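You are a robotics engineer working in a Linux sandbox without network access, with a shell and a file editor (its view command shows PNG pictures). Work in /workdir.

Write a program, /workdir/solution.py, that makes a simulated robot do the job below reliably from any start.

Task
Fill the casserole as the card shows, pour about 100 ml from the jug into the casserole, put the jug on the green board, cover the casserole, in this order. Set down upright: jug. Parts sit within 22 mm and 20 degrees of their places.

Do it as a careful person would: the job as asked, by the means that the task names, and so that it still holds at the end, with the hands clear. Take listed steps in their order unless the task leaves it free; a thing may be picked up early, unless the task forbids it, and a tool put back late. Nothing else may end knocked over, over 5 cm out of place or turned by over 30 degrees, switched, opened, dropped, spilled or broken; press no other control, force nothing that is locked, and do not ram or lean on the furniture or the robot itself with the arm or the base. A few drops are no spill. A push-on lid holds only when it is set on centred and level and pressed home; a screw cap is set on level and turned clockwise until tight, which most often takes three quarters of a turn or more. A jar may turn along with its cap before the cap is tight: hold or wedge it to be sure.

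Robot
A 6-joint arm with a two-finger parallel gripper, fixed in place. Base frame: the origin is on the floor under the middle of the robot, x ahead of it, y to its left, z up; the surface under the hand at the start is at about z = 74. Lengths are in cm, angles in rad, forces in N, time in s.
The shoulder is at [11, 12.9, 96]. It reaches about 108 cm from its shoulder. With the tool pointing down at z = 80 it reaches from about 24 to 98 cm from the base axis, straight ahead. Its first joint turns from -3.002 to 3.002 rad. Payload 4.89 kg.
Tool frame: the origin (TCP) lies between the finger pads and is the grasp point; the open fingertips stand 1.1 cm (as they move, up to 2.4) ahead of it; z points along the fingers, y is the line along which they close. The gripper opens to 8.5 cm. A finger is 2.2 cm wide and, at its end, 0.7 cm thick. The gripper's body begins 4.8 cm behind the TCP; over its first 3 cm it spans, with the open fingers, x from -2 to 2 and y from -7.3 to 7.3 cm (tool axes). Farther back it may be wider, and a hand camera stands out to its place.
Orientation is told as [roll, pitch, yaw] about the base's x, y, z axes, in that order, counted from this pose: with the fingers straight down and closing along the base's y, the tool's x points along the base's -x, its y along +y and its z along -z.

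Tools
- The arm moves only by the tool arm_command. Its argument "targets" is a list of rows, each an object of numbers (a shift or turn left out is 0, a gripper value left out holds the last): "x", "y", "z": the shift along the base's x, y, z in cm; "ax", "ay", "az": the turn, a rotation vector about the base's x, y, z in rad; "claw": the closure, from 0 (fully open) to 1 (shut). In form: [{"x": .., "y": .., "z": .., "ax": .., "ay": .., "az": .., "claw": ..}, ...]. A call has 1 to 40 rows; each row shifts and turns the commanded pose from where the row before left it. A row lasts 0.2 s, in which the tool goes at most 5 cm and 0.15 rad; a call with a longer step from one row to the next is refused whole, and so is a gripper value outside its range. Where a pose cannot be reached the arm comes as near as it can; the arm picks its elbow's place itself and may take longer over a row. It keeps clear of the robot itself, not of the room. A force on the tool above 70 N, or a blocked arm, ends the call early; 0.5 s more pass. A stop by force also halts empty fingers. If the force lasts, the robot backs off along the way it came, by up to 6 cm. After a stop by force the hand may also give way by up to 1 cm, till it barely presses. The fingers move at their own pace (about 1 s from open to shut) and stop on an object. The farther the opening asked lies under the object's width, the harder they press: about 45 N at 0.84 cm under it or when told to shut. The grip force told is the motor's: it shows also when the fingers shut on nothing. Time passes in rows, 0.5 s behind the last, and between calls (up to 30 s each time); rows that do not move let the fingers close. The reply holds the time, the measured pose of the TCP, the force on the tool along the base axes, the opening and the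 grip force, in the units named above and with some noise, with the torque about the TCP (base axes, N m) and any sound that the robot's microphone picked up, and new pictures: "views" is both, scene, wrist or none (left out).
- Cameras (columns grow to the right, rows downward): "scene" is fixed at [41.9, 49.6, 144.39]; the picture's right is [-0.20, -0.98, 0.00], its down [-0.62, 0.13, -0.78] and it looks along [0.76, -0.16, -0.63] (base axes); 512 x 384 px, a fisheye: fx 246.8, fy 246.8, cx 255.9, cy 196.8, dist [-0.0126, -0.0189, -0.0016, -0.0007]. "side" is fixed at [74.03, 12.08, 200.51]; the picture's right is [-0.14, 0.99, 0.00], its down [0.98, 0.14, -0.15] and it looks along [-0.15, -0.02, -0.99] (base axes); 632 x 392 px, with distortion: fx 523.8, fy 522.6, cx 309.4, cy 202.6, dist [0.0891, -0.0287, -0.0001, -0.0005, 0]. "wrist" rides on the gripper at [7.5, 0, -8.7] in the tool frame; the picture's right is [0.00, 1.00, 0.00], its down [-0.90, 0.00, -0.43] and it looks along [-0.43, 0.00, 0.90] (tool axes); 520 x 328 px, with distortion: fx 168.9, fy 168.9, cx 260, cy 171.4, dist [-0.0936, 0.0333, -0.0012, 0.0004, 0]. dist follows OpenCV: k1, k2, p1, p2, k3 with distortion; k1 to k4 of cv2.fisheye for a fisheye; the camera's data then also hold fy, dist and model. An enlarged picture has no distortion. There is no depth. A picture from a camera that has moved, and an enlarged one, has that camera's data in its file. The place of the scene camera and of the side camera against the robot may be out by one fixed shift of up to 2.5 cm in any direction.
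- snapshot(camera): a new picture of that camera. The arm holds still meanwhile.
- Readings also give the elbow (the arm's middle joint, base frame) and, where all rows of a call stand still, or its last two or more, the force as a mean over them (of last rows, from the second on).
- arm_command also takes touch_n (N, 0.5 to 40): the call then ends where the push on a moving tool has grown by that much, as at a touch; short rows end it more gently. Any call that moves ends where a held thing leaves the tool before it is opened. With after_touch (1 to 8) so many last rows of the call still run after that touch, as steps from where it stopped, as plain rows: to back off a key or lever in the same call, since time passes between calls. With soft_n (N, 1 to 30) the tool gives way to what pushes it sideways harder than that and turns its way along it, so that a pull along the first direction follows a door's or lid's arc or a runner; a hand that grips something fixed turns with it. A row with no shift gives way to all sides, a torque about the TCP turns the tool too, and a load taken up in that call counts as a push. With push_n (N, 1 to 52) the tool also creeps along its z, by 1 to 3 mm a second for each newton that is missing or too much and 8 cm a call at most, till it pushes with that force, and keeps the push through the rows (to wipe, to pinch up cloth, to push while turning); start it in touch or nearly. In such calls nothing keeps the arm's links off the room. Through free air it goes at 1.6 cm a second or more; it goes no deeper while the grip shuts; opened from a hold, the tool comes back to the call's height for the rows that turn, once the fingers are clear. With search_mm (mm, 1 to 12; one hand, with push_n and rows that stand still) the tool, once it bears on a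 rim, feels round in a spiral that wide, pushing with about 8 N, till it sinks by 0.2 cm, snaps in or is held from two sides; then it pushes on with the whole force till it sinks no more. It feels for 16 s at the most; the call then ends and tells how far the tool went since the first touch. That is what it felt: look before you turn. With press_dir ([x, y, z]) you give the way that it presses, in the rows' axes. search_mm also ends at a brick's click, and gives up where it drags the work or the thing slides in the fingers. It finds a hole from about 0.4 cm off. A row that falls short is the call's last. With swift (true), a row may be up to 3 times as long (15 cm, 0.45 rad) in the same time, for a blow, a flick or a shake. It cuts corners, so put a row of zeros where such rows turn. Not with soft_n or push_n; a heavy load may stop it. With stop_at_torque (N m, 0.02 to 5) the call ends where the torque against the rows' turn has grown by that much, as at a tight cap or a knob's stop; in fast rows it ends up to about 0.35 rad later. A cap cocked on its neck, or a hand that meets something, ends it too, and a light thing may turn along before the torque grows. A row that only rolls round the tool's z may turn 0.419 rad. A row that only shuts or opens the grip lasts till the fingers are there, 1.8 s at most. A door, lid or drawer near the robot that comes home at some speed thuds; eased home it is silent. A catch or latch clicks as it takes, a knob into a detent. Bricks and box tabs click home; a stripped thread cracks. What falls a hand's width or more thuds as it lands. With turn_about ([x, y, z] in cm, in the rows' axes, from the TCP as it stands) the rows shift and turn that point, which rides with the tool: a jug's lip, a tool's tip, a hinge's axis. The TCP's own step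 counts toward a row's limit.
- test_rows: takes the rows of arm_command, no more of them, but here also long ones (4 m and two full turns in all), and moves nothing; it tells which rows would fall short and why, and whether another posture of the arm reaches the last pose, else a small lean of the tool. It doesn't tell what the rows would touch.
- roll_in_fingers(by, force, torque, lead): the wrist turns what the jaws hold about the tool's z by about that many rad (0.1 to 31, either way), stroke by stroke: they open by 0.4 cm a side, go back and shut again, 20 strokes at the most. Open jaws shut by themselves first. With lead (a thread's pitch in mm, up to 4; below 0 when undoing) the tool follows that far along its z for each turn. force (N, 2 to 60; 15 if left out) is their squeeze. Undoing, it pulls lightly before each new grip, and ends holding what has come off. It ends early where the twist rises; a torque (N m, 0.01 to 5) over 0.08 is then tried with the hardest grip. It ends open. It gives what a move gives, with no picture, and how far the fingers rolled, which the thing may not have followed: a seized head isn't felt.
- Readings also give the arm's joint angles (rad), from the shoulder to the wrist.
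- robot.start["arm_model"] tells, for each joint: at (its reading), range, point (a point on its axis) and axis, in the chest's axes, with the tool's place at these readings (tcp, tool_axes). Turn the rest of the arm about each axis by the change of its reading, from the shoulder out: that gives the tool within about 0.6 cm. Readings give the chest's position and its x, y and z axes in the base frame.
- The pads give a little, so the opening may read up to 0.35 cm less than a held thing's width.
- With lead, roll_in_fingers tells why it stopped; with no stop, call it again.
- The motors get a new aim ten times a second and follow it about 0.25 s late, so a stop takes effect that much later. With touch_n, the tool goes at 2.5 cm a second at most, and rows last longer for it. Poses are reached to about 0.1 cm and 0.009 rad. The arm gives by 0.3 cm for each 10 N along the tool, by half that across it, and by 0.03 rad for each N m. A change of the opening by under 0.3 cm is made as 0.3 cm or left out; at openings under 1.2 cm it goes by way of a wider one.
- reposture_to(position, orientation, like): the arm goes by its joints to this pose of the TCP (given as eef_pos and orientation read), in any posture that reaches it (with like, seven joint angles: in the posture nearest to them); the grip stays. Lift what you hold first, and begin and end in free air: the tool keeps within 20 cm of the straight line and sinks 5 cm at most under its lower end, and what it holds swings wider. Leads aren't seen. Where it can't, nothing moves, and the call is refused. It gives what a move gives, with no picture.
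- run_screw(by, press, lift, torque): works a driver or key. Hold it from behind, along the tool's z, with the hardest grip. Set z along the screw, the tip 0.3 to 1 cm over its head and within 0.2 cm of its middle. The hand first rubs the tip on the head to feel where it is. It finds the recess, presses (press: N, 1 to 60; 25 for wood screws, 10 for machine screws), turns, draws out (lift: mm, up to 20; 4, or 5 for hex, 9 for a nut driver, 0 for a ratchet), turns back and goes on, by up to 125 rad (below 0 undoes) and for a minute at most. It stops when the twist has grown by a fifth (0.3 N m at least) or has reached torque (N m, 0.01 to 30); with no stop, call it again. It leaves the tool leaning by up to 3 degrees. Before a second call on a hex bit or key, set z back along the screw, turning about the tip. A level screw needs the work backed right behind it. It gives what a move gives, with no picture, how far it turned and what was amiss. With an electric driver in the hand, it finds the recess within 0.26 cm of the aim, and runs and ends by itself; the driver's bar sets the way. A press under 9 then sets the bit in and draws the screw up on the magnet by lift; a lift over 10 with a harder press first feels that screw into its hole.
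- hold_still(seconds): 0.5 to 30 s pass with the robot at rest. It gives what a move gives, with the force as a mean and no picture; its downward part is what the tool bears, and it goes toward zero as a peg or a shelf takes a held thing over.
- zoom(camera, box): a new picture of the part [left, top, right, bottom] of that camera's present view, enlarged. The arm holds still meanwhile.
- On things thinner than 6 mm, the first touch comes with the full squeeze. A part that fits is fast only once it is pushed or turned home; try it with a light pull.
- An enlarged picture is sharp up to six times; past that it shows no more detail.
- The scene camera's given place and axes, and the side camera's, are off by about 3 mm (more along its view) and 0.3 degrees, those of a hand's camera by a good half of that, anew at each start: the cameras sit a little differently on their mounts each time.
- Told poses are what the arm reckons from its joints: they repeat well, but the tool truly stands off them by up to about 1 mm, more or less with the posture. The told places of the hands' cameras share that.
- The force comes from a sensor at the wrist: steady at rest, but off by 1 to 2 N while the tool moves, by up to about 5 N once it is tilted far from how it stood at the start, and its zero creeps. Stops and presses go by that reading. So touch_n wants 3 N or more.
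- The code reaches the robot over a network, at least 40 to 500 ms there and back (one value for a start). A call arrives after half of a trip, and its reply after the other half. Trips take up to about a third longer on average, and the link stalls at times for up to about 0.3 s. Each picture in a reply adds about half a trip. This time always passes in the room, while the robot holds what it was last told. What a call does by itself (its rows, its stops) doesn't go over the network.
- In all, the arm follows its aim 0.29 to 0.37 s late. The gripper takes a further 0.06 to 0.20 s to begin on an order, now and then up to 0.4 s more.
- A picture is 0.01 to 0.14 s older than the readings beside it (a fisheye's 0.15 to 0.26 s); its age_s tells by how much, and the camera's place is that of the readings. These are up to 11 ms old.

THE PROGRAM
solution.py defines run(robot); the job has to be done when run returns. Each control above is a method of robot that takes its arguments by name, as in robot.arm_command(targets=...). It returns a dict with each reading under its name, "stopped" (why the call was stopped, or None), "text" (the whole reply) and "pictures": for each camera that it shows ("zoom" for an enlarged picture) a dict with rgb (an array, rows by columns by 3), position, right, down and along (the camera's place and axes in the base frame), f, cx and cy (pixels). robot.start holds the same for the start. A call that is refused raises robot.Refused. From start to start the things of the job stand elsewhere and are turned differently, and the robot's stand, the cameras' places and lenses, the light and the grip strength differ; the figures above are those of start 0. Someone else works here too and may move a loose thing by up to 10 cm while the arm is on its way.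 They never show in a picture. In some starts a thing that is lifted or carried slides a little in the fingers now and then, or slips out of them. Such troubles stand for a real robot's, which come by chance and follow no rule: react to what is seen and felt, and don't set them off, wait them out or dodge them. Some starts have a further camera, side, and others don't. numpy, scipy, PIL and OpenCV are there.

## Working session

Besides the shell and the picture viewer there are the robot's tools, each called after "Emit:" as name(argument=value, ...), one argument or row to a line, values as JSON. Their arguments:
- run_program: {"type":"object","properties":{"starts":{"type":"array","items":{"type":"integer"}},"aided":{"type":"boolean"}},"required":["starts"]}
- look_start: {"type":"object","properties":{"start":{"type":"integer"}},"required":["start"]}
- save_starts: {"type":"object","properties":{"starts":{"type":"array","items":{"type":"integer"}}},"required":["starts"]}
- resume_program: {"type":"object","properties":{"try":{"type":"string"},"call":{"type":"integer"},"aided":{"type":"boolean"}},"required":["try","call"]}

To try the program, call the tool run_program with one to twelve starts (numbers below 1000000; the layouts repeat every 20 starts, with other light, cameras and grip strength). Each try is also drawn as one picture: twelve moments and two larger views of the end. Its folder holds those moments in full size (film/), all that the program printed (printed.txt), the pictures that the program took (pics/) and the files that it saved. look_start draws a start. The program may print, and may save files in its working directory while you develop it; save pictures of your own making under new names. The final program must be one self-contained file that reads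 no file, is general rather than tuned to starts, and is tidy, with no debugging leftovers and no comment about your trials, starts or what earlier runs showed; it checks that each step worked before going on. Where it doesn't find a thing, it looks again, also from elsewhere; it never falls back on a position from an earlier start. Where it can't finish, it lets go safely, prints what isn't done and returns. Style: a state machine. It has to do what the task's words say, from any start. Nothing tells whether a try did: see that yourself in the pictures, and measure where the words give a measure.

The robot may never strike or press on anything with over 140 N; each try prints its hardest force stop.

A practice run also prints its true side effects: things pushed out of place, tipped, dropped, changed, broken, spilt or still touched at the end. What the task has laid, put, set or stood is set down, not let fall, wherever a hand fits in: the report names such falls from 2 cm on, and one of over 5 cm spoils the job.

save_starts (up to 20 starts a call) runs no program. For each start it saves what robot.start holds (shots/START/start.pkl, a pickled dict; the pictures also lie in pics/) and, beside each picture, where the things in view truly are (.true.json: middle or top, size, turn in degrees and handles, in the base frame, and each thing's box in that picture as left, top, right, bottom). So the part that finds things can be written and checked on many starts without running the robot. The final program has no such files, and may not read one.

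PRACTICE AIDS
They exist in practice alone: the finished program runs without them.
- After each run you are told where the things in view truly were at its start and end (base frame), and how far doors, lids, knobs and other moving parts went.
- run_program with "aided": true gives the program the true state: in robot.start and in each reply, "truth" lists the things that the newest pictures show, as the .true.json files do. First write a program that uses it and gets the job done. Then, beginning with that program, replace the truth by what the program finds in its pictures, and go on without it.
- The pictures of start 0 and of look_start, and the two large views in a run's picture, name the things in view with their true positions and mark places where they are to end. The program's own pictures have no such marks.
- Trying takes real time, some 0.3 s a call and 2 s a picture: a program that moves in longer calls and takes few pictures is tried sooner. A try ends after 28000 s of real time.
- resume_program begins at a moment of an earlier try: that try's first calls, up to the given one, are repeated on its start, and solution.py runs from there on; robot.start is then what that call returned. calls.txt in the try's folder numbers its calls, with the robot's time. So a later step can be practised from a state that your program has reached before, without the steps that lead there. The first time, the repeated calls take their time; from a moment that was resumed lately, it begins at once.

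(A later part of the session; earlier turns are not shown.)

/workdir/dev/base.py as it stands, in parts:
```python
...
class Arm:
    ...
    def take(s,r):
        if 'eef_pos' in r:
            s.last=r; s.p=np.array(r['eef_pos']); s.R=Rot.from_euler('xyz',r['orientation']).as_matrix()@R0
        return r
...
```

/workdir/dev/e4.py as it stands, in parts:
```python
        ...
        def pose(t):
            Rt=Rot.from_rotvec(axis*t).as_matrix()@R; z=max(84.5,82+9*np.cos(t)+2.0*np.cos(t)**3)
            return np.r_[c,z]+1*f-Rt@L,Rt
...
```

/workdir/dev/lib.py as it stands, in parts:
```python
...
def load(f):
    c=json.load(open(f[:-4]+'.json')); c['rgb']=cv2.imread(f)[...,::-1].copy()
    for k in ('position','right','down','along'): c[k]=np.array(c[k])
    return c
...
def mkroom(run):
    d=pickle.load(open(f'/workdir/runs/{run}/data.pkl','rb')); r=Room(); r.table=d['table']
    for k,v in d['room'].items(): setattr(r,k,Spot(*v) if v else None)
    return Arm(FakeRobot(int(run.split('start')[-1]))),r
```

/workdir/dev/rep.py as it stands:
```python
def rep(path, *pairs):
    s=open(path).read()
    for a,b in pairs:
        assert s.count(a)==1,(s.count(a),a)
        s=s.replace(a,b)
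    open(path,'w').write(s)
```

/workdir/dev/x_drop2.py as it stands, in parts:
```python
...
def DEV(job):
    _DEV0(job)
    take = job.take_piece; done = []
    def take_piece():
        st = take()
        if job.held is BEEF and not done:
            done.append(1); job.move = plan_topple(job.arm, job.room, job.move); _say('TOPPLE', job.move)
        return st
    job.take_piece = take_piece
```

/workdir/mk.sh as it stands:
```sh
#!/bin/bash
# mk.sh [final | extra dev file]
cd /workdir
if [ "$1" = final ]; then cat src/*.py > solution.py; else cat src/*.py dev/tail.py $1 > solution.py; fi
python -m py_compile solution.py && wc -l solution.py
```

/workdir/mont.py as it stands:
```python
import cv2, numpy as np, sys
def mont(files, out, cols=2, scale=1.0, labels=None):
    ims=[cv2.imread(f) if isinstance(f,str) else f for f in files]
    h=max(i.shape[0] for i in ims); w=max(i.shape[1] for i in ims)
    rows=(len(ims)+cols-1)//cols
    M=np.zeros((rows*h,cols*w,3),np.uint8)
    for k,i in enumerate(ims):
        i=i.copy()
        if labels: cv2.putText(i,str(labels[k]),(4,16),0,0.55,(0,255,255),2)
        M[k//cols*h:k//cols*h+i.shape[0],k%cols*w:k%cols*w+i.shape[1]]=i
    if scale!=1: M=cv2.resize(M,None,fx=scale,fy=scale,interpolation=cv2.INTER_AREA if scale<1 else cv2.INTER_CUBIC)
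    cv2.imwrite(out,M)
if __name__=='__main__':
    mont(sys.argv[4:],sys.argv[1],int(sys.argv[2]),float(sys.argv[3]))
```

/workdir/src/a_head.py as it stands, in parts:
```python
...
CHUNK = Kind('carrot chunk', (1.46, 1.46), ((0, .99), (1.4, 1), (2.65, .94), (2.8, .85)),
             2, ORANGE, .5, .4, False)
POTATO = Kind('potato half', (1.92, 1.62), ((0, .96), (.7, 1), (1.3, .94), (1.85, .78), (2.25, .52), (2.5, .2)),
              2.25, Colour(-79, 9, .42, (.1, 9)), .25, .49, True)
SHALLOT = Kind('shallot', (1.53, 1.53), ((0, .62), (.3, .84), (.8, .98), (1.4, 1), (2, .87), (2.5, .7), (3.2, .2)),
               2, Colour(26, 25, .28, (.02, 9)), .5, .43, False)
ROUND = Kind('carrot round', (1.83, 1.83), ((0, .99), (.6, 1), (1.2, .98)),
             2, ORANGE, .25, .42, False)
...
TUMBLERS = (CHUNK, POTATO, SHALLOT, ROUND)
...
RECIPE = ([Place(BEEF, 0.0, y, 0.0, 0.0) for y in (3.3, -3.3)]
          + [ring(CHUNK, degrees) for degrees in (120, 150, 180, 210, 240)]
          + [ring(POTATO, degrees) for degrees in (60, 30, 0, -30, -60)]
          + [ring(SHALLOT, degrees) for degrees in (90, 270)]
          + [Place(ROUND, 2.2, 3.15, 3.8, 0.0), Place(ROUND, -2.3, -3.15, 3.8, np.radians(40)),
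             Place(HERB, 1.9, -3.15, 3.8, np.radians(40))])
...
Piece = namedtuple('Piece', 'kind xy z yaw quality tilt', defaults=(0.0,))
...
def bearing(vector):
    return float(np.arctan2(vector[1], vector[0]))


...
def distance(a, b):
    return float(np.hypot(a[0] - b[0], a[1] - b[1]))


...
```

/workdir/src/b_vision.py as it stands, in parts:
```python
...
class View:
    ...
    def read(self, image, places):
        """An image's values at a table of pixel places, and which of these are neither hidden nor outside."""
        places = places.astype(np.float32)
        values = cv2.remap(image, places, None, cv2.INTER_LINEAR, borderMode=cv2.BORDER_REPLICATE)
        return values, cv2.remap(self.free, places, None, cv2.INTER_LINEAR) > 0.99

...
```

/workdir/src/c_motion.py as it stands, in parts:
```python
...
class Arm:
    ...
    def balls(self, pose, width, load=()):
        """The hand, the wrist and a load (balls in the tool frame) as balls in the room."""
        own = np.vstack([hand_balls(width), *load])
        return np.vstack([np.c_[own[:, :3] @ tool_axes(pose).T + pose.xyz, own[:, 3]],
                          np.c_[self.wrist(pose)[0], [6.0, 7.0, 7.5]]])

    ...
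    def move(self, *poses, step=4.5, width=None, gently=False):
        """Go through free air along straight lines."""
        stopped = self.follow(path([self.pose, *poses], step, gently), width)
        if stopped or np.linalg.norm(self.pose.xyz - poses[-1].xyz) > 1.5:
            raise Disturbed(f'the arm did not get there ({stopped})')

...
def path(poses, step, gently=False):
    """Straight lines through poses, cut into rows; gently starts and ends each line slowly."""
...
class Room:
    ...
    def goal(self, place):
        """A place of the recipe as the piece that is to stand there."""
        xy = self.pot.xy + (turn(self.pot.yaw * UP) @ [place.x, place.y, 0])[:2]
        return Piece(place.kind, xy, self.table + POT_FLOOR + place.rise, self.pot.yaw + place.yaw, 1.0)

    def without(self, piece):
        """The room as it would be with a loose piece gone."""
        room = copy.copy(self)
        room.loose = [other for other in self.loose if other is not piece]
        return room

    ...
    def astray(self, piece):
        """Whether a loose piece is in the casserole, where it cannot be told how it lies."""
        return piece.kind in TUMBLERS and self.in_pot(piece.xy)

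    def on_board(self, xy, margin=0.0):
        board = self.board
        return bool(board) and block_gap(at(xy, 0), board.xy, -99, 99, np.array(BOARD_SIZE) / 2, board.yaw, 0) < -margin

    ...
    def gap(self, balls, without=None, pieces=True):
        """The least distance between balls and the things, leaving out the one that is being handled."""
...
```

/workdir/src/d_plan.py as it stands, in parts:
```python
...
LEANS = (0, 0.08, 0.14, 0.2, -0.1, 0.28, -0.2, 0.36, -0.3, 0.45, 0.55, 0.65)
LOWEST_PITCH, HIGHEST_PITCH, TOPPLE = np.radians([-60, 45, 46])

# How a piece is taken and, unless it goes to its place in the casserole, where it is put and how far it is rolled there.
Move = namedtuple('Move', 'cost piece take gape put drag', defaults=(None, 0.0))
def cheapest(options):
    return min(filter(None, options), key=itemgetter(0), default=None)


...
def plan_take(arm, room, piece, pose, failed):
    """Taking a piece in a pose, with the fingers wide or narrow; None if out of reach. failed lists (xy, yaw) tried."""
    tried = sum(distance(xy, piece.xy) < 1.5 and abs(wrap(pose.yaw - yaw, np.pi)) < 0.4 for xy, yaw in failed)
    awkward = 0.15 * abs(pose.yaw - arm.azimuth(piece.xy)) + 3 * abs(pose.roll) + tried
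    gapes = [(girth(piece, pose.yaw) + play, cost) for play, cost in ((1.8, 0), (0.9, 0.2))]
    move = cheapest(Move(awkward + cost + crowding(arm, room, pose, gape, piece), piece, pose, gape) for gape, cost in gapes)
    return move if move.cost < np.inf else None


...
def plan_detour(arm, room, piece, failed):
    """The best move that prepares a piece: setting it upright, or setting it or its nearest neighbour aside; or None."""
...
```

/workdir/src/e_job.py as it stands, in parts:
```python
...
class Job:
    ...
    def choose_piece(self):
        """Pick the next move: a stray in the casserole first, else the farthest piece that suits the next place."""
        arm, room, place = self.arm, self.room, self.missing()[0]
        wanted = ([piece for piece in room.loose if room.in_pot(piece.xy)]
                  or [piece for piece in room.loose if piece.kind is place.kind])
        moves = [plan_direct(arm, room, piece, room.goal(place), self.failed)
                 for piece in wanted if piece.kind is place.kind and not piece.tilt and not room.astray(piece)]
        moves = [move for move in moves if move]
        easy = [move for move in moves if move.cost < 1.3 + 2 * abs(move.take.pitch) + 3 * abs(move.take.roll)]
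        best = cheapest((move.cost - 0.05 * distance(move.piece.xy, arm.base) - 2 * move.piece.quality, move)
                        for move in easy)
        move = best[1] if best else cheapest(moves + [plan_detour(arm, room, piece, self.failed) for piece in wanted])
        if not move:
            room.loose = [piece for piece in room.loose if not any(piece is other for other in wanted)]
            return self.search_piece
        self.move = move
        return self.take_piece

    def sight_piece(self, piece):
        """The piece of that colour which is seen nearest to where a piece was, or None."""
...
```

```bash
cd /workdir && python dev/an.py 024; cat dev/tailog.sh; W=150 dev/tailog.sh 024_start42 112 135; echo; W=150 dev/tailog.sh 024_start47 165 200
```

```text
== 024_start40 end t  671.6 
   worst piece: off 0.3 cm, turn 3, tilt 0
== 024_start41 end t  726.0 
    548.1 ! the arm did not get there (stopped in row 3: the held thin | place_piece  [ 50.97 -10.74  88.03] y-83 p0 r-0 w1.32/1.35 0.0N [0.9 0.2 0. ]
   worst piece: off 0.5 cm, turn 4, tilt 0
== 024_start42 end t  775.8 
    120.1 ! the fingers met something over the carrot chunk | take_piece  [ 48.63 -77.82  79.73] y-61 p0 r-0 w4.68/4.72 0.0N [ 0.2 -0.4  2
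   worst piece: off 0.4 cm, turn 3, tilt 0
== 024_start46 end t  702.5 
     50.9 ! the arm did not get there (stopped in row 5: the held thin | take_piece  [ 60.49 -38.66  87.98] y-3 p-0 r0 w4.41/4.40 0.0N [ 0.   0.2 -0.
   worst piece: off 0.3 cm, turn 5, tilt 0
== 024_start47 end t  716.1 
    175.8 ! the fingers closed on no carrot chunk | take_piece  [ 65.51 -44.38  77.56] y-37 p-0 r-0 w1.24/1.24 0.1N [-0.2 -0.6  
   worst piece: off 0.2 cm, turn 4, tilt 0
== 024_start48 end t  683.9 
   worst piece: off 0.2 cm, turn 9, tilt 0
#!/bin/bash
# tailog.sh RUN FROM TO [pattern to drop] : log lines in a time span
awk -v a=$2 -v b=$3 '$1+0>=a && $1+0<=b' /workdir/runs/$1/log.txt | grep -v "${4:-  pic }" | cut -c1-${W:-150}
 113.1   # [ 48.79 -77.84  87.97] y-61 p-0 r0 w4.68/4.72 0.0N [1.4 0.4 0.6] 
 113.1      find_pieces -> [carrot chunk[ 48.62 -77.78] z74.86 y0 q0.97]
 115.4   # [ 48.62 -77.82  88.14] y-61 p-0 r0 w4.68/4.72 0.0N [ 0.6 -0.4 -0.1] 
 120.1   # [ 48.63 -77.82  79.73] y-61 p0 r-0 w4.68/4.72 0.0N [ 0.2 -0.4  2. ] stopped in row 19: the force on the tool changed by as much as was aske
 120.1 DISTURBED the fingers met something over the carrot chunk
 120.1 STATE recover
 121.8   # [ 48.63 -77.81  79.73] y-61 p0 r-0 w5.47/5.48 0.0N [ 0.1 -0.2  0.8] 
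 123.8   # [ 48.57 -77.75  88.02] y-61 p0 r-0 w5.47/5.48 0.1N [-0.1  0.1 -0.2] 
 123.8 STATE decide
 123.8 STATE count_pieces
 126.5   # [ 34.09 -75.36 106.89] y-69 p-3 r0 w8.50/8.53 0.0N [ 0.7 -1.2 -0.3] 
 126.5      find_board -> [ 34.99 -78.13] z74.86 y16 q0.94
 126.5      find_pieces -> [carrot round[ 26.44 -70.93] z74.86 y0 q0.98, potato half[ 38.99 -67.21] z74.86 y35 q0.97, potato half[ 32.91 -69.05] z74.8
 126.5 STATE decide
 126.5 STATE examine_piece
 133.9   # [ 29.29 -85.9   89.2 ] y-63 p-0 r0 w8.50/8.53 0.0N [0.9 0.5 0.8] 

 169.1   # [ 65.5  -44.38  77.57] y-37 p-0 r0 w4.75/4.72 0.1N [ 0.7 -0.4  0.3] 
 170.7   # [ 65.51 -44.38  77.56] y-37 p-0 r-0 w2.56/2.52 0.2N [-0.1 -0.5  0.6] 
 172.0   # [ 65.51 -44.38  77.56] y-37 p-0 r-0 w2.16/2.20 0.1N [-0.1 -0.3  0.6] 
 173.3   # [ 65.51 -44.38  77.56] y-37 p-0 r-0 w1.88/1.88 0.0N [ 0.1 -0.4  0.4] 
 174.5   # [ 65.51 -44.38  77.56] y-37 p-0 r-0 w1.56/1.56 0.0N [-0.2 -0.3  0.6] 
 175.8   # [ 65.51 -44.38  77.56] y-37 p-0 r-0 w1.24/1.24 0.1N [-0.2 -0.6  0.7] 
 175.8 DISTURBED the fingers closed on no carrot chunk
 175.8 STATE recover
 177.4   # [ 65.51 -44.38  77.56] y-37 p-0 r-0 w2.08/2.04 0.1N [ 0.1 -0.2  0.6] 
 179.5   # [ 65.49 -44.37  88.01] y-37 p-0 r-0 w2.08/2.04 0.1N [ 0.3  0.3 -0.5] 
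 179.5 STATE decide
 179.5 STATE count_pieces
 182.0   # [ 60.94 -28.96 106.84] y-28 p-3 r-0 w8.52/8.52 0.1N [ 0.3 -0.5 -0.4] 
 182.0      find_board -> [ 63.5  -30.36] z74.82 y112 q0.95
 182.0      find_pieces -> [carrot round[ 52.3  -28.91] z74.82 y0 q0.96, potato half[ 54.82 -35.16] z74.82 y113 q0.95, carrot round[ 70.1  -21.76] z74
 182.0 STATE decide
 182.0 STATE examine_piece
 189.6   # [ 58.37 -55.84  89.15] y-33 p0 r0 w8.52/8.52 0.0N [0.1 0.2 0.2] 
 192.1   # [ 74.58 -44.12  89.19] y-33 p-0 r0 w8.52/8.52 0.1N [-0.3 -1.1  0. ] 
 194.7   # [ 78.52 -24.51  89.24] y-33 p-0 r0 w8.52/8.52 0.0N [ 0.  -0.8  0.5] 
 194.7      fit_tumbled -> carrot chunk[ 68.36 -40.  ] z74.82 y-95 q0.87
 194.7 STATE decide
 194.7 STATE choose_piece
 194.7 STATE take_piece
 199.4   # [ 68.3  -40.02  87.98] y-63 p-0 r0 w4.72/4.72 0.2N [ 0.  -0.2 -0.2] 
 199.4      find_pieces -> [carrot chunk[ 68.36 -39.98] z74.82 y0 q0.94]
```

```bash
cd /workdir && W=260 dev/tailog.sh 024_start42 126 160 | cut -c1-200; python - <<'E'
exec(open('dev/lib.py').read())
d=pickle.load(open('runs/024_start42/data.pkl','rb'))['log']
for i,e in enumerate(d):
    if 108<e['t']<145 and e['truth']:
        print(i,e['t'],[ (t['centre']) for t in e['truth'] if t['name']=='carrot chunk'])
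E
```

```text
 126.5   # [ 34.09 -75.36 106.89] y-69 p-3 r0 w8.50/8.53 0.0N [ 0.7 -1.2 -0.3] 
 126.5      find_board -> [ 34.99 -78.13] z74.86 y16 q0.94
 126.5      find_pieces -> [carrot round[ 26.44 -70.93] z74.86 y0 q0.98, potato half[ 38.99 -67.21] z74.86 y35 q0.97, potato half[ 32.91 -69.05] z74.86 y141 q0.97, potato half[ 34.71 -75.16] z74.86 y4
 126.5 STATE decide
 126.5 STATE examine_piece
 133.9   # [ 29.29 -85.9   89.2 ] y-63 p-0 r0 w8.50/8.53 0.0N [0.9 0.5 0.8] 
 136.9   # [ 46.92 -79.44  89.28] y-63 p-0 r0 w8.50/8.53 0.1N [ 0.  -0.5  0.2] 
 139.9   # [ 62.47 -68.88  89.26] y-63 p0 r0 w8.50/8.53 0.0N [-0.1 -0.3  0.6] 
 139.9      fit_tumbled -> carrot chunk[ 45.6  -77.14] z74.86 y84 q0.88
 139.9 STATE decide
 139.9 STATE choose_piece
 139.9 STATE take_piece
 145.6   # [ 50.39 -83.83  88.02] y-62 p11 r-0 w4.68/4.72 0.1N [-0.2  0.7  0.2] 
 145.6      find_pieces -> [carrot chunk[ 50.42 -83.9 ] z74.86 y0 q0.93]
 147.9   # [ 50.3  -83.62  88.1 ] y-62 p12 r0 w4.68/4.72 0.1N [-0.3  0.8  0.4] 
 153.2   # [ 50.26 -83.64  77.75] y-62 p11 r-0 w4.68/4.72 0.0N [-0.3  0.   0.4] 
 155.7   # [ 50.25 -83.64  77.78] y-62 p11 r-0 w2.88/2.52 14.5N [ 0.1 -0.1  0.3] 
 157.7   # [ 50.34 -83.64  88.06] y-62 p11 r0 w2.88/2.52 14.3N [-0.2 -0.2 -0.6] 
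 157.7 STATE decide
 157.7 STATE place_piece
17 113.1 [[50.3, -83.9, 76.2], [48.5, -77.7, 76.2], [46.7, -71.6, 76.2], [44.9, -65.5, 76.2], [44.3, -85.7, 76.2]]
18 126.5 [[50.3, -83.9, 76.2], [45.5, -77.1, 76.2], [46.7, -71.6, 76.2], [44.9, -65.5, 76.2], [44.3, -85.7, 76.2]]
19 133.9 [[50.3, -83.9, 76.2], [45.5, -77.1, 76.2], [46.7, -71.6, 76.2], [44.9, -65.5, 76.2], [44.3, -85.7, 76.2]]
20 136.9 [[50.3, -83.9, 76.2], [45.5, -77.1, 76.2], [46.7, -71.6, 76.2], [44.9, -65.5, 76.2], [44.3, -85.7, 76.2]]
21 139.9 [[50.3, -83.9, 76.2], [45.5, -77.1, 76.2], [46.7, -71.6, 76.2], [44.9, -65.5, 76.2], [44.3, -85.7, 76.2]]
```

```bash
cd /workdir && ./mk.sh dev/x_drop2.py
```

```text
1908 solution.py
```

Emit:
run_program(
  starts=[26,31,32,33],
  aided=true,
)

```text
start 26: the program ran to its end; ended at 1397 s after 585 calls; force stops 0; side effects: none; picture: runs/025_start26/film.png
truly, at the start (base frame, cm): casserole middle [70.2, 15.5, 78.3], turned -89.0 degrees; seared beef joint middle [60.3, -38.6, 76.7], turned 175.0 degrees; seared beef joint middle [47.4, -36.9, 76.7], turned 170.0 degrees; carrot chunk middle [66.9, -12.6, 76.2], turned -131.0 degrees; carrot chunk middle [60.6, -11.7, 76.2], turned 176.0 degrees; carrot chunk middle [54.3, -10.9, 76.2], turned -45.0 degrees; carrot chunk middle [47.9, -10.0, 76.2], turned -135.0 degrees; carrot chunk middle [66.1, -18.8, 76.2], turned -142.0 degrees; potato half middle [65.2, -25.1, 76.0], turned -97.0 degrees; potato half middle [58.9, -24.2, 76.0], turned -6.0 degrees; potato half middle [52.5, -23.3, 76.0], turned -72.0 degrees; potato half middle [46.2, -22.5, 76.0], turned -152.0 degrees; potato half middle [47.1, -16.2, 76.0], turned -81.0 degrees; peeled shallot middle [59.7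, -18.0, 76.4], turned 179.0 degrees; peeled shallot middle [53.4, -17.1, 76.4], turned -101.0 degrees; carrot round middle [64.3, -31.7, 75.4], turned -74.0 degrees
truly, at the end (base frame, cm): casserole middle [70.2, 15.5, 78.3], turned -89.0 degrees; seared beef joint middle [73.6, 15.3, 76.4], turned -91.0 degrees; seared beef joint middle [67.0, 15.7, 76.4], turned -89.0 degrees; carrot chunk middle [77.7, 19.9, 75.9], turned -90.0 degrees; carrot chunk middle [70.1, 24.2, 75.9], turned -81.0 degrees; carrot chunk middle [65.6, 23.2, 75.9], turned -13.0 degrees; carrot chunk middle [62.3, 19.8, 75.9], turned -151.0 degrees; carrot chunk middle [74.5, 23.0, 75.9], turned -64.0 degrees; potato half middle [74.9, 8.0, 75.8], turned -56.0 degrees; potato half middle [78.0, 11.0, 75.8], turned -30.0 degrees; potato half middle [71.7, 6.5, 75.8], turned -84.0 degrees; potato half middle [68.6, 6.7, 75.8], turned -105.0 degrees; potato half middle [62.0, 11.1, 75.8], turned 31.0 degrees; peeled shallot middle [79.0, 15.5, 76.2], turned -161.0 degrees; peeled shallot middle [46.6, -19.2, 76.3], turned -39.0 degrees; carrot round middle [64.9, -31.5, 75.4], turned -76.0 degrees
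drop carrot chunk [66. 23. 88.]
241 again: the arm did not get there (forced)
drop shallot [61. 15. 88.]
558 again: the arm did not get there (forced)
590 again: the fingers met something over the shallot
633 again: the fingers met something over the shallot
665 again: the fingers met something over the shallot
697 again: the fingers met something over the shallot
728 again: the fingers met something over the shallot
760 again: the fingers met something over the shallot
791 again: the fingers met something over the shallot
822 again: the fingers met something over the shallot
853 again: the fingers met something over the shallot
885 again: the fingers met something over the shallot
922 again: the fingers met something over the shallot
955 again: the fingers met something over the potato half
990 again: the fingers met something over the shallot
1026 again: the fingers met something over the shallot
1062 again: the fingers met something over the shallot
1096 again: the fingers met something over the potato half
1133 again: the fingers met something over the potato half
1170 again: the fingers met something over the shallot
1206 again: the fingers met something over the potato half
1291 again: the fingers met something over the potato half
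Stopped: could not find the potato half for place 11. Not done: filling the casserole, pouring the wine, putting the jug on the board, covering the casserole.

start 31: the program ran to its end; ended at 796 s after 375 calls; force stops 0; side effects: none; picture: runs/025_start31/film.png
truly, at the start (base frame, cm): casserole middle [64.0, 19.6, 78.3], turned -93.0 degrees; seared beef joint middle [35.7, -20.4, 76.7], turned 91.0 degrees; seared beef joint middle [36.1, -7.5, 76.7], turned 86.0 degrees; carrot chunk middle [62.2, -24.5, 76.2], turned 145.0 degrees; carrot chunk middle [62.5, -18.1, 76.2], turned 91.0 degrees; carrot chunk middle [62.7, -11.7, 76.2], turned -129.0 degrees; carrot chunk middle [62.9, -5.3, 76.2], turned 141.0 degrees; carrot chunk middle [55.9, -24.3, 76.2], turned 133.0 degrees; potato half middle [49.6, -24.0, 76.0], turned 179.0 degrees; potato half middle [49.9, -17.6, 76.0], turned -90.0 degrees; potato half middle [50.1, -11.3, 76.0], turned -156.0 degrees; potato half middle [50.3, -4.9, 76.0], turned 124.0 degrees; potato half middle [56.6, -5.1, 76.0], turned -165.0 degrees; peeled shallot middle [56.2, -17.9, 76.4], turned 95.0 degrees; peeled shallot middle [56.4, -11.5, 76.4], turned 175.0 degrees; carrot round middle [42.9, -23.8, 75.4], turned -159.0 degrees
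truly, at the end (base frame, cm): casserole middle [64.0, 19.6, 78.3], turned -93.0 degrees; seared beef joint middle [67.3, 19.6, 76.4], turned 87.0 degrees; seared beef joint middle [60.7, 19.9, 76.4], turned 86.0 degrees; carrot chunk middle [59.9, 27.6, 75.9], turned 8.0 degrees; carrot chunk middle [56.5, 24.4, 75.9], turned 114.0 degrees; carrot chunk middle [68.9, 26.9, 75.9], turned -61.0 degrees; carrot chunk middle [71.8, 23.6, 75.9], turned 173.0 degrees; carrot chunk middle [64.5, 28.3, 75.9], turned -114.0 degrees; potato half middle [68.1, 11.7, 75.8], turned 109.0 degrees; potato half middle [55.9, 15.3, 75.8], turned 30.0 degrees; potato half middle [63.6, 10.5, 75.8], turned -94.0 degrees; potato half middle [59.1, 11.8, 75.8], turned -125.0 degrees; potato half middle [71.6, 14.6, 75.8], turned 146.0 degrees; peeled shallot middle [72.7, 19.0, 76.2], turned 106.0 degrees; peeled shallot middle [54.9, 19.9, 76.2], turned -174.0 degrees; carrot round middle [66.9, 17.1, 78.9], turned -133.0 degrees
87 again: the beef joint has shifted between the fingers
drop carrot chunk [72. 24. 88.]
172 again: the arm did not get there (forced)
drop carrot chunk [72. 24. 88.]
260 again: the arm did not get there (forced)

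start 32: the program ran to its end; ended at 1217 s after 570 calls; force stops 0; side effects: none; picture: runs/025_start32/film.png
truly, at the start (base frame, cm): casserole middle [70.5, -42.7, 78.3], turned -138.0 degrees; seared beef joint middle [47.8, -53.7, 76.7], turned -47.0 degrees; seared beef joint middle [56.2, -63.6, 76.7], turned -52.0 degrees; carrot chunk middle [25.5, -68.6, 76.2], turned 7.0 degrees; carrot chunk middle [29.6, -73.5, 76.2], turned -46.0 degrees; carrot chunk middle [33.7, -78.4, 76.2], turned 94.0 degrees; carrot chunk middle [37.9, -83.3, 76.2], turned 3.0 degrees; carrot chunk middle [30.3, -64.5, 76.2], turned -4.0 degrees; potato half middle [35.1, -60.5, 76.0], turned 42.0 degrees; potato half middle [39.2, -65.3, 76.0], turned 132.0 degrees; potato half middle [43.4, -70.2, 76.0], turned 66.0 degrees; potato half middle [47.5, -75.1, 76.0], turned -14.0 degrees; potato half middle [42.7, -79.2, 76.0], turned 57.0 degrees; peeled shallot middle [34.4, -69.4, 76.4], turned -43.0 degrees; peeled shallot middle [38.5, -74.3, 76.4], turned 38.0 degrees; carrot round middle [40.2, -56.1, 75.4], turned 64.0 degrees
truly, at the end (base frame, cm): casserole middle [70.5, -42.7, 78.3], turned -138.0 degrees; seared beef joint middle [68.2, -40.3, 76.4], turned 42.0 degrees; seared beef joint middle [72.7, -45.2, 76.4], turned 43.0 degrees; carrot chunk middle [77.0, -36.7, 75.9], turned -56.0 degrees; carrot chunk middle [68.5, -34.0, 75.9], turned -125.0 degrees; carrot chunk middle [79.1, -40.8, 75.9], turned 177.0 degrees; carrot chunk middle [79.0, -45.4, 75.9], turned 56.0 degrees; carrot chunk middle [73.0, -34.2, 75.9], turned -42.0 degrees; potato half middle [62.0, -45.0, 75.8], turned 13.0 degrees; potato half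 middle [61.9, -40.2, 75.8], turned 162.0 degrees; potato half middle [63.8, -48.8, 75.8], turned 41.0 degrees; potato half middle [73.5, -51.0, 75.8], turned -79.0 degrees; potato half middle [66.6, -50.3, 75.8], turned 63.0 degrees; peeled shallot middle [76.6, -49.3, 76.2], turned -58.0 degrees; peeled shallot middle [64.4, -36.2, 76.2], turned 68.0 degrees; carrot round middle [69.9, -38.8, 78.9], turned 70.0 degrees
196 again: the arm did not get there (stopped in row 5: the held thing left the tool; the commanded pose is now the measured one)
drop potato half [ 59. -47.  88.]
544 again: the arm did not get there (forced)
drop shallot [ 77. -49.  88.]
641 again: the arm did not get there (forced)
670 again: the fingers met something over the shallot
700 again: the fingers met something over the shallot
730 again: the fingers met something over the shallot
759 again: the fingers met something over the shallot
788 again: the fingers met something over the shallot
819 again: the fingers met something over the shallot
960 again: something is in the way of the shallot for place 13

start 33: the program ran to its end; ended at 1163 s after 480 calls; force stops 0; side effects: none; picture: runs/025_start33/film.png
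truly, at the start (base frame, cm): casserole middle [69.2, 18.7, 78.3], turned -89.0 degrees; seared beef joint middle [65.3, -16.1, 76.7], turned -104.0 degrees; seared beef joint middle [61.5, -28.5, 76.7], turned -109.0 degrees; carrot chunk middle [40.7, -5.2, 76.2], turned -50.0 degrees; carrot chunk middle [38.9, -11.3, 76.2], turned -104.0 degrees; carrot chunk middle [37.0, -17.5, 76.2], turned 36.0 degrees; carrot chunk middle [35.1, -23.6, 76.2], turned -54.0 degrees; carrot chunk middle [46.8, -7.1, 76.2], turned -62.0 degrees; potato half middle [52.8, -8.9, 76.0], turned -16.0 degrees; potato half middle [50.9, -15.1, 76.0], turned 74.0 degrees; potato half middle [49.0, -21.2, 76.0], turned 9.0 degrees; potato half middle [47.1, -27.3, 76.0], turned -71.0 degrees; potato half middle [41.1, -25.4, 76.0], turned -1.0 degrees; peeled shallot middle [44.9, -13.2, 76.4], turned -101.0 degrees; peeled shallot middle [43.0, -19.3, 76.4], turned -20.0 degrees; carrot round middle [59.2, -10.9, 75.4], turned 6.0 degrees
truly, at the end (base frame, cm): casserole middle [69.2, 18.7, 78.3], turned -89.0 degrees; seared beef joint middle [72.6, 18.4, 76.4], turned -91.0 degrees; seared beef joint middle [65.9, 18.8, 76.4], turned -90.0 degrees; carrot chunk middle [61.4, 23.2, 75.9], turned -39.0 degrees; carrot chunk middle [73.6, 26.4, 75.9], turned -24.0 degrees; carrot chunk middle [64.6, 26.5, 75.9], turned 5.0 degrees; carrot chunk middle [69.2, 27.7, 75.9], turned -105.0 degrees; carrot chunk middle [76.5, 23.0, 75.9], turned -19.0 degrees; potato half middle [73.9, 11.2, 75.8], turned -56.0 degrees; potato half middle [69.4, 9.8, 75.8], turned 91.0 degrees; potato half middle [61.4, 14.1, 75.8], turned -156.0 degrees; potato half middle [77.0, 14.3, 75.8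], turned -28.0 degrees; potato half middle [64.8, 10.7, 75.8], turned 60.0 degrees; peeled shallot middle [60.2, 18.6, 76.2], turned -80.0 degrees; peeled shallot middle [78.0, 18.8, 76.2], turned 9.0 degrees; carrot round middle [66.0, 21.0, 78.9], turned 12.0 degrees
125 again: the beef joint has shifted between the fingers
148 again: the beef joint has shifted between the fingers
drop carrot chunk [71. 24. 88.]
292 again: the arm did not get there (forced)
324 again: the fingers met something over the carrot round
358 again: the fingers met something over the carrot round
392 again: the fingers met something over the carrot round
425 again: the fingers met something over the carrot round
458 again: the fingers met something over the carrot round
drop potato half [69. 10. 88.]
790 again: the arm did not get there (forced)
```

```bash
cd /workdir && python dev/an.py 025 | cut -c1-190; W=230 dev/tailog.sh 025_start26 556 634 'pic \|find_board\|STATE dec' | cut -c1-230
```

```text
== 025_start26 end t 1396.6 
   tilted: pic 12 t69 seared beef joint [57.9, -33.3, 77.3] tilt 17 yaw -178.0
   tilted: pic 65 t565 peeled shallot [64.0, 8.1, 76.3] tilt 66 yaw -134.0
   tilted: pic 108 t892 peeled shallot [64.8, 8.6, 76.1] tilt 93 yaw 4.0
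   tilted: pic 112 t928 peeled shallot [64.7, 8.5, 76.1] tilt 86 yaw -50.0
   tilted: pic 148 t1261 peeled shallot [46.6, -19.2, 76.3] tilt 86 yaw -39.0
    240.6 ! the arm did not get there (forced) | place_piece  [65.68 23.04 88.2 ] y-59 p0 r0 w2.48/2.52 0.0N [ 0.6 -0.9  0. ] 
    558.3 ! the arm did not get there (forced) | place_piece  [61.34 15.24 88.23] y1 p0 r-0 w2.65/2.63 0.1N [ 0.1 -0.7 -0.6] 
    589.9 ! the fingers met something over the shallot | take_piece  [64.56  8.36 79.65] y51 p-17 r0 w4.01/3.96 0.0N [ 0.4 -0.7  1.1]
    633.4 ! the fingers met something over the shallot | take_piece  [64.64  8.39 79.67] y51 p-17 r-0 w3.91/3.96 0.2N [ 0.  -0.6 -0.1
    665.3 ! the fingers met something over the shallot | take_piece  [64.58  8.42 79.67] y51 p-17 r0 w3.94/3.96 0.0N [-0.8 -0.4  0.5]
    696.9 ! the fingers met something over the shallot | take_piece  [64.57  8.31 79.68] y51 p-18 r-0 w3.94/3.96 0.1N [ 0.  -0.2 -0.1
    728.5 ! the fingers met something over the shallot | take_piece  [64.6   8.4  79.67] y51 p-17 r0 w3.91/3.96 0.1N [-0.4 -0.4 -0.1]
    759.9 ! the fingers met something over the shallot | take_piece  [64.65  8.51 79.66] y51 p-17 r-0 w3.91/3.96 0.5N [ 0.5 -0.6  1. 
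    791.4 ! the fingers met something over the shallot | take_piece  [64.61  8.43 79.67] y51 p-17 r0 w4.01/3.96 0.0N [ 0.5 -1.   0.6]
    821.9 ! the fingers met something over the shallot | take_piece  [64.67  8.42 79.63] y51 p-17 r0 w3.94/3.96 0.0N [ 0.2 -0.1  0.4]
    853.4 ! the fingers met something over the shallot | take_piece  [64.67  8.45 79.65] y51 p-17 r-0 w4.01/3.96 0.1N [ 0.1 -0.4  0.2
    885.4 ! the fingers met something over the shallot | take_piece  [64.64  8.46 79.63] y51 p-17 r-0 w3.94/3.96 0.0N [ 0.2 -0.1  0.7
    921.6 ! the fingers met something over the shallot | take_piece  [65.07  8.46 79.74] y23 p-8 r-5 w3.94/3.96 0.1N [ 0.5 -0.2 -0.4]
    955.2 ! the fingers met something over the potato half | take_piece  [67.98  7.41 79.7 ] y42 p-15 r-9 w5.64/5.64 0.1N [ 0.5 -0.9 -0.5
    990.0 ! the fingers met something over the shallot | take_piece  [65.12  8.81 79.42] y83 p-15 r8 w3.91/3.96 0.0N [ 0.3 -0.7  0.2]
   1026.2 ! the fingers met something over the shallot | take_piece  [65.21  8.91 79.37] y84 p-15 r9 w4.01/3.96 0.0N [-0.7 -0.4  0.4]
   1062.1 ! the fingers met something over the shallot | take_piece  [65.65  8.52 79.12] y24 p-15 r-9 w4.01/3.96 0.1N [ 0.4 -1.3 -0.5
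   1096.5 ! the fingers met something over the potato half | take_piece  [68.53  7.33 79.63] y46 p-15 r-9 w5.61/5.64 0.1N [ 0.8 -1.3  0.4
   1133.4 ! the fingers met something over the potato half | take_piece  [68.1   7.51 79.34] y-73 p15 r-9 w5.61/5.64 0.2N [ 0.3 -1.2  0.3
   1169.6 ! the fingers met something over the shallot | take_piece  [65.16  8.85 79.23] y84 p-15 r9 w4.01/3.96 0.0N [ 0.5 -0.7  0.2]
   1206.2 ! the fingers met something over the potato half | take_piece  [68.61  7.52 79.56] y79 p-17 r-0 w5.07/5.04 0.1N [ 0.6 -1.  -0.6
   1290.7 ! the fingers met something over the potato half | take_piece  [68.79  7.27 78.7 ] y47 p-15 r-9 w5.64/5.64 0.3N [-0.1 -0.7  0.7
   1393.0 GIVEUP could not find the potato half for place 11 | search_piece  [ 59.55  36.91 115.29] y35 p0 r-0 w8.53/8.53 0.1N [-0.3 -0.5 -0.
   worst piece: off 45.7 cm, turn 16, tilt 86
== 025_start31 end t  796.1 
   tilted: pic 11 t66 seared beef joint [43.4, -7.3, 77.3] tilt 20 yaw 154.0
   tilted: pic 27 t178 carrot chunk [70.8, 16.1, 75.9] tilt 180 yaw 37.0
   tilted: pic 31 t222 carrot chunk [35.9, -19.4, 76.2] tilt 180 yaw 38.0
   tilted: pic 57 t442 carrot chunk [59.8, 27.6, 75.9] tilt 180 yaw 8.0
     86.9 ! the beef joint has shifted between the fingers | take_piece  [43.45 -7.63 78.1 ] y-27 p-0 r0 w6.84/6.80 0.1N [ 0.1  0.1 -0.3]
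    171.9 ! the arm did not get there (forced) | place_piece  [71.88 23.61 88.12] y27 p-0 r0 w2.55/2.52 0.0N [ 0.4 -0.1  0. ] 
    259.7 ! the arm did not get there (forced) | place_piece  [72.   23.55 88.09] y27 p-0 r0 w2.55/2.52 0.0N [ 0.4  0.2 -0.4] 
   worst piece: off 0.3 cm, turn 8, tilt 180
== 025_start32 end t 1217.3 
   tilted: pic 27 t201 carrot chunk [38.5, -71.5, 76.2] tilt 92 yaw -98.0
   tilted: pic 48 t363 carrot chunk [34.6, -70.9, 76.2] tilt 92 yaw -160.0
   tilted: pic 81 t646 peeled shallot [69.4, -52.4, 76.2] tilt 78 yaw -128.0
   tilted: pic 109 t867 peeled shallot [32.8, -62.9, 76.3] tilt 86 yaw -132.0
   tilted: pic 130 t1052 peeled shallot [29.6, -65.3, 76.2] tilt 113 yaw 118.0
    195.9 ! the arm did not get there (stopped in row 5: the held thin | take_piece  [ 29.53 -73.38  87.98] y-72 p0 r-0 w2.55/2.52 0.0N [ 0.2 -0.7 -0
    543.5 ! the arm did not get there (forced) | place_piece  [ 58.97 -47.36  87.99] y6 p0 r-0 w2.77/2.75 0.2N [-0.1 -0.5  0.5
    641.0 ! the arm did not get there (forced) | place_piece  [ 76.53 -49.31  87.95] y-47 p-0 r-0 w2.62/2.63 0.1N [ 0.  -0.4 -
    670.2 ! the fingers met something over the shallot | take_piece  [ 69.24 -51.71  79.08] y-65 p15 r-9 w3.99/3.96 0.1N [ 0.6 -0.7 -
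    700.2 ! the fingers met something over the shallot | take_piece  [ 69.48 -52.68  79.08] y-95 p0 r-0 w3.99/3.96 0.1N [-0.4 -0.4  1
    729.9 ! the fingers met something over the shallot | take_piece  [ 69.55 -52.62  79.07] y-95 p-0 r-0 w3.99/3.96 0.0N [-0.1 -0.7  
    759.0 ! the fingers met something over the shallot | take_piece  [ 69.35 -51.68  78.82] y-65 p15 r-9 w3.99/3.96 0.1N [ 0.5 -0.4  
    788.3 ! the fingers met something over the shallot | take_piece  [ 69.53 -52.16  79.25] y-95 p9 r-0 w3.99/3.96 0.1N [ 0.5 -1.   0
    819.1 ! the fingers met something over the shallot | take_piece  [ 69.82 -51.73  79.23] y-126 p15 r9 w3.99/3.96 0.0N [ 0.7 -0.8 -
    959.8 ! something is in the way of the shallot for place 13 | place_piece  [ 76.42 -49.33  79.07] y-47 p-0 r0 w2.96/2.63 5.7N [-0.1 -0.4  0
   worst piece: off 1.4 cm, turn 9, tilt 0
== 025_start33 end t 1162.6 
   tilted: pic 13 t76 seared beef joint [57.5, -25.8, 77.3] tilt 16 yaw -99.0
   tilted: pic 37 t298 carrot chunk [75.3, 25.9, 75.9] tilt 92 yaw -68.0
   tilted: pic 61 t515 carrot chunk [41.7, -5.0, 76.2] tilt 92 yaw -71.0
   tilted: pic 75 t663 carrot chunk [56.4, -29.5, 76.2] tilt 180 yaw -39.0
   tilted: pic 81 t706 carrot chunk [61.3, 23.2, 75.9] tilt 180 yaw -39.0
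   tilted: pic 89 t797 potato half [65.4, 10.2, 76.0] tilt 103 yaw -169.0
   tilted: pic 93 t846 potato half [52.3, -28.4, 76.2] tilt 103 yaw -168.0
    124.7 ! the beef joint has shifted between the fingers | take_piece  [ 57.51 -26.07  78.09] y-100 p0 r-0 w6.84/6.80 0.1N [0.3 0.4 0.1
    147.7 ! the beef joint has shifted between the fingers | take_piece  [ 57.52 -26.1   78.2 ] y-100 p0 r-0 w6.84/6.80 0.0N [-0.2  1.1  
    291.5 ! the arm did not get there (forced) | place_piece  [70.58 23.55 88.04] y54 p-1 r0 w2.52/2.52 0.0N [-0.7  0.9 -0.7] 
    324.2 ! the fingers met something over the carrot round | take_piece  [75.09 25.43 79.57] y49 p17 r-0 w5.52/5.46 0.4N [1.2 1.  1.2] st
    358.1 ! the fingers met something over the carrot round | take_piece  [75.06 25.38 79.58] y49 p17 r-0 w5.52/5.46 0.0N [0.1 1.4 0.7] st
    391.7 ! the fingers met something over the carrot round | take_piece  [75.08 25.43 79.6 ] y49 p17 r0 w5.40/5.46 0.1N [0.1 0.9 1.3] sto
    424.7 ! the fingers met something over the carrot round | take_piece  [75.09 25.41 79.6 ] y49 p17 r0 w5.44/5.46 0.1N [0.2 0.6 1.8] sto
    457.9 ! the fingers met something over the carrot round | take_piece  [75.05 25.39 79.58] y49 p17 r-0 w5.44/5.46 0.0N [-0.3  1.1  0.8]
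    789.5 ! the arm did not get there (forced) | place_piece  [69.28  9.85 88.01] y90 p0 r-0 w2.76/2.75 0.0N [-1.8  1.2 -0.7] 
   worst piece: off 0.4 cm, turn 7, tilt 180
 557.0   # [61.42 15.3  88.22] y1 p0 r-0 w4.25/4.23 0.1N [-0.1 -1.3 -0.1]  [heard, thud]
 558.3   # [61.34 15.24 88.23] y1 p0 r-0 w2.65/2.63 0.1N [ 0.1 -0.7 -0.6] 
 558.3 FORCED DROP [shallot, [1.53, 1.53], [[0, 0.62], [0.30, 0.84], [0.80, 0.98], [1.40, 1], [2, 0.87], [2.50, 0.70], [3.20, 0.20]], 2, [26, 25, 0.28, [0.02, 9]], 0.50, 0.43, False] [61.34 15.24 88.23] y1 p0 r-0
 558.3 DISTURBED the arm did not get there (forced)
 558.3 STATE recover
 559.7   # [61.34 15.24 88.22] y1 p0 r-0 w3.43/3.45 0.0N [ 0.2 -0.5 -0.2] 
 560.8   # [61.34 15.24 88.22] y1 p0 r-0 w3.43/3.45 0.0N [ 0.  -0.3 -0.4] 
 560.8 STATE count_pieces
 564.9   # [ 53.23 -23.18 106.99] y-26 p-3 r0 w8.53/8.53 0.1N [-0.2  0.1 -0.4] 
 564.9      find_pieces -> [carrot round[ 45.25 -29.26] z75.00 y0 q0.90, carrot round[ 64.79 -31.61] z75.00 y0 q0.88, herb bundle[ 54.71 -28.73] z75.00 y80 q0.79]
 570.5   # [70.36 15.61 95.31] y53 p-9 r-0 w8.53/8.53 0.0N [ 0.4 -1.3 -0.3] 
 570.5      track_pot -> [70.27 15.41] z74.20 y-89 q0.99
 570.5      find_pieces -> [beef joint[73.95 15.46] z74.73 y87 q0.72]
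 570.5      find_pieces -> [beef joint[66.97 15.35] z74.73 y94 q0.84]
 570.5      find_pieces -> [carrot chunk[77.79 19.97] z74.73 y0 q0.69]
 570.5      find_pieces -> [carrot round[74.76 23.53] z74.73 y0 q0.68]
 570.5      find_pieces -> [carrot round[70.23 24.75] z74.73 y0 q0.66]
 570.5      find_pieces -> [carrot round[65.56 23.62] z74.73 y0 q0.69]
 570.5      find_pieces -> [carrot round[62.16 20.16] z74.73 y0 q0.73]
 570.5      find_pieces -> [potato half[78.18 10.92] z74.73 y149 q0.90]
 570.5      find_pieces -> [potato half[75.05  7.95] z74.73 y-54 q0.95]
 570.5      find_pieces -> [potato half[70.6   6.51] z74.73 y94 q0.93, potato half[66.97  7.11] z74.73 y77 q0.87]
 570.5      find_pieces -> [potato half[66.99  7.09] z74.73 y82 q0.87]
 570.5      find_pieces -> [potato half[62.56 10.39] z74.73 y33 q0.80]
 570.5      find_pieces -> [shallot[79.12 15.58] z74.73 y0 q0.77]
 577.9   # [70.36 15.37 95.35] y-27 p-8 r-0 w8.53/8.53 0.1N [-0.4 -0.6  0. ] 
 577.9      track_pot -> [70.27 15.41] z74.20 y-89 q0.99
 580.5   # [75.29 16.65 95.28] y14 p-9 r0 w8.53/8.53 0.0N [-0.6 -0.5 -0.3] 
 580.5      track_pot -> [70.27 15.41] z74.20 y-89 q1.00
 580.5      find_pieces -> [shallot[63.85  7.56] z74.73 y0 q0.88, shallot[79.12 15.47] z74.73 y0 q0.79]
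 580.5 STATE choose_piece
 580.5      plan_detour -> [7.68, shallot[63.85  7.56] z74.73 y0 q0.88, [64.51  8.37 77.77] y51 p-17 r-0, 3.96, [ 47.76 -14.51  78.04] y51 p-17 r-0, 0.00]
 580.5 STATE take_piece
 584.2   # [64.49  8.36 88.21] y51 p-17 r0 w4.01/3.96 0.2N [ 0.8 -0.3 -0.5] 
 585.4   # [64.5   8.36 88.2 ] y51 p-17 r0 w4.01/3.96 0.1N [ 0.7 -0.5 -0.4] 
 589.9   # [64.56  8.36 79.65] y51 p-17 r0 w4.01/3.96 0.0N [ 0.4 -0.7  1.1] stopped in row 19: the force on the tool changed by as much as was asked; the commanded pose now lies on the row's line, as far along as the tool got
 589.9 DISTURBED the fingers met something over the shallot
 589.9 STATE recover
 591.2   # [64.47  8.31 79.65] y51 p-17 r0 w4.79/4.81 0.1N [ 0.6 -0.9 -0.2] 
 593.0   # [64.45  8.37 88.26] y51 p-17 r-0 w4.79/4.81 0.0N [ 0.  -0.6 -0.7] 
 593.0 STATE count_pieces
 596.4   # [ 53.12 -23.29 106.9 ] y-26 p-3 r0 w8.47/8.53 0.1N [ 0.2 -0.3 -1. ] 
 596.4      find_pieces -> [carrot round[ 45.3  -29.27] z75.00 y0 q0.92, carrot round[ 64.92 -31.66] z75.00 y0 q0.89, herb bundle[ 54.75 -28.72] z75.00 y81 q0.79]
 602.0   # [70.45 15.62 95.32] y54 p-9 r-0 w8.47/8.53 0.1N [ 0.2 -0.8  0.1] 
 602.0      track_pot -> [70.27 15.47] z74.20 y-89 q0.99
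 602.0      find_pieces -> [beef joint[73.99 15.77] z74.73 y87 q0.74]
 602.0      find_pieces -> [beef joint[66.94 15.55] z74.73 y93 q0.83]
 602.0      find_pieces -> [carrot chunk[77.85 20.07] z74.73 y0 q0.69]
 602.0      find_pieces -> [carrot round[74.82 23.57] z74.73 y0 q0.67]
 602.0      find_pieces -> [carrot round[70.24 24.73] z74.73 y0 q0.66]
 602.0      find_pieces -> [carrot round[65.56 23.66] z74.73 y0 q0.68]
 602.0      find_pieces -> [carrot round[62.16 20.19] z74.73 y0 q0.72]
 602.0      find_pieces -> [potato half[78.15 10.97] z74.73 y150 q0.89]
 602.0      find_pieces -> [potato half[75.05  7.98] z74.73 y-54 q0.95]
 602.0      find_pieces -> [potato half[70.62  6.56] z74.73 y90 q0.95, potato half[67.04  7.09] z74.73 y77 q0.88]
 602.0      find_pieces -> [potato half[67.03  7.09] z74.73 y81 q0.88]
 602.0      find_pieces -> [potato half[62.56 10.43] z74.73 y41 q0.80]
 602.0      find_pieces -> [shallot[79.13 15.6 ] z74.73 y0 q0.79]
 609.3   # [70.35 15.29 95.33] y-27 p-8 r-0 w8.47/8.53 0.0N [ 0.  -0.4 -0.8] 
 609.3      track_pot -> [70.27 15.41] z74.20 y-89 q0.99
 612.0   # [75.26 16.6  95.37] y13 p-9 r0 w8.47/8.53 0.0N [ 0.  -0.4 -0.5] 
 612.0      track_pot -> [70.27 15.41] z74.20 y-89 q0.99
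 612.0      find_pieces -> [shallot[63.89  7.56] z74.73 y0 q0.89, shallot[79.09 15.44] z74.73 y0 q0.81]
 612.0 STATE examine_piece
 616.7   # [ 56.33 -48.23  89.27] y-28 p-0 r0 w8.47/8.53 0.2N [ 0.2  0.6 -0.2] 
 619.2   # [ 71.57 -35.21  89.34] y-28 p0 r0 w8.47/8.53 0.0N [-0.6 -0.5 -0.3] 
 621.6   # [ 74.03 -15.43  89.42] y-28 p0 r0 w8.47/8.53 0.1N [ 0.4 -1.1 -0.4] 
 621.6      fit_tumbled -> carrot round[ 64.95 -31.58] z75.00 y-175 q0.90
 621.6 STATE choose_piece
 621.6      plan_detour -> [8.54, shallot[63.89  7.56] z74.73 y0 q0.89, [64.55  8.37 77.77] y51 p-17 r-0, 3.96, [ 47.76 -14.52  78.04] y51 p-17 r-0, 0.00]
 621.6 STATE take_piece
 627.7   # [64.57  8.3  88.21] y51 p-17 r0 w3.91/3.96 0.0N [-0.1 -1.4 -0.3] 
 628.9   # [64.61  8.43 88.21] y51 p-17 r0 w3.91/3.96 0.0N [-0.2 -1.3 -0.4] 
 633.4   # [64.64  8.39 79.67] y51 p-17 r-0 w3.91/3.96 0.2N [ 0.  -0.6 -0.1] stopped in row 19: the force on the tool changed by as much as was asked; the commanded pose now lies on the row's line, as far along as the tool got
 633.4 DISTURBED the fingers met something over the shallot
 633.4 STATE recover
```

```bash
cd /workdir && cat > /tmp/p4.py <<'E'
import sys; sys.path.insert(0,'dev')
from rep import rep
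rep('src/d_plan.py',("+ 3 * abs(pose.roll) + tried\n","+ 3 * abs(pose.roll) + 2 * tried\n"))
rep('src/c_motion.py',('''    def on_board(self, xy, margin=0.0):''','''    def vacate_near(self, xy):
        """Count the nearest piece on the casserole's floor as loose again. Tells whether there was one nearby."""
        near = [place for place in self.filled
                if place.kind in TUMBLERS and not place.rise and distance(self.goal(place).xy, xy) < 5.5]
        for place in sorted(near, key=lambda place: distance(self.goal(place).xy, xy))[:1]:
            self.filled.remove(place)
            self.loose.append(self.goal(place))
        return bool(near)

    def on_board(self, xy, margin=0.0):'''))
rep('src/e_job.py',('''            return self.search_piece
        self.move = move
''','''            return self.search_piece
        if room.astray(move.piece) and move.cost > HEMMED_IN and room.vacate_near(move.piece.xy):
            return self.choose_piece
        self.move = move
'''))
rep('src/d_plan.py',("LOWEST_PITCH, HIGHEST_PITCH, TOPPLE = np.radians([-60, 45, 46])\n","LOWEST_PITCH, HIGHEST_PITCH, TOPPLE = np.radians([-60, 45, 46])\nHEMMED_IN = 5.0\n"))
E
python /tmp/p4.py; cat > dev/t28.py <<'E'
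exec(open('/workdir/dev/lib.py').read())
for run,kind,xy,nf in (('025_start26',SHALLOT,(63.85,7.56),13),('025_start32',SHALLOT,(69.4,-52.6),12),('025_start33',ROUND,(75.4,25.9),3),('025_start33',POTATO,(65.4,10.2),9),('025_start31',CHUNK,(70.8,16.1),2)):
    arm,room=mkroom(run); room.filled=list(RECIPE[:nf]); room.jug=room.lid=None
    room.loose=[Piece(kind,np.array(xy),74.55,1.,1)]
    print(run)
    for _ in range(12):
        if not room.loose: break
        m=cheapest(plan_detour(arm,room,p,[]) for p in room.loose)
        if m.cost>HEMMED_IN and room.vacate_near(m.piece.xy): print('   vacate',round(m.cost,1)); continue
        print('  ',round(m.cost,1),m.piece.kind.name,m.piece.xy,np.degrees(m.take[1:]),m.gape,'gap %.2f'%room.gap(arm.balls(m.take,m.gape),m.piece),'radial %.0f'%np.degrees(bearing(m.piece.xy-room.pot.xy)))
        room.loose=room.without(m.piece).loose
E
python dev/t28.py
```

```text
025_start26
   vacate 7.4
   4.4 potato half [65.95  7.62] [ 61.   -17.19  -0.  ] 5.04 gap -0.54 radial -119
   vacate 7.0
   5.4 potato half [62.64 10.82] [ 61.   -14.89   8.59] 5.64 gap -0.69 radial -149
   0.2 shallot [63.85  7.56] [ 50.74 -17.19  -0.  ] 4.86 gap 0.64 radial -129
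025_start32
   vacate 7.2
   vacate 5.2
   2.8 potato half [ 63.9  -48.82] [43. -0. -0.] 4.140000000000001 gap -0.12 radial -137
   vacate 5.2
   5.2 potato half [ 67.81 -51.26] [-107.     17.19   -0.  ] 5.04 gap -0.73 radial -107
   5.1 shallot [ 69.4 -52.6] [-125.84   14.89    8.59] 3.96 gap -0.54 radial -96
   0.1 potato half [ 72.41 -51.42] [-77.     8.59  -0.  ] 5.04 gap 1.05 radial -77
025_start33
   vacate 5.5
   2.4 carrot chunk [76.86 23.23] [0.5  7.44 4.3 ] 4.72 gap -0.06 radial 30
   0.1 carrot round [75.4 25.9] [49.22 17.19 -0.  ] 5.46 gap 1.05 radial 49
025_start33
   0.1 potato half [65.4 10.2] [65.96 -8.59 -0.  ] 5.04 gap 1.09 radial -114
025_start31
   1.0 carrot chunk [70.8 16.1] [-26.28   0.     0.  ] 4.72 gap 0.23 radial -26
```

```bash
cd /workdir && sed -i 's/^    job.take_piece = take_piece/    pass/' dev/x_drop2.py && ./mk.sh dev/x_drop2.py
```

```text
1920 solution.py
```

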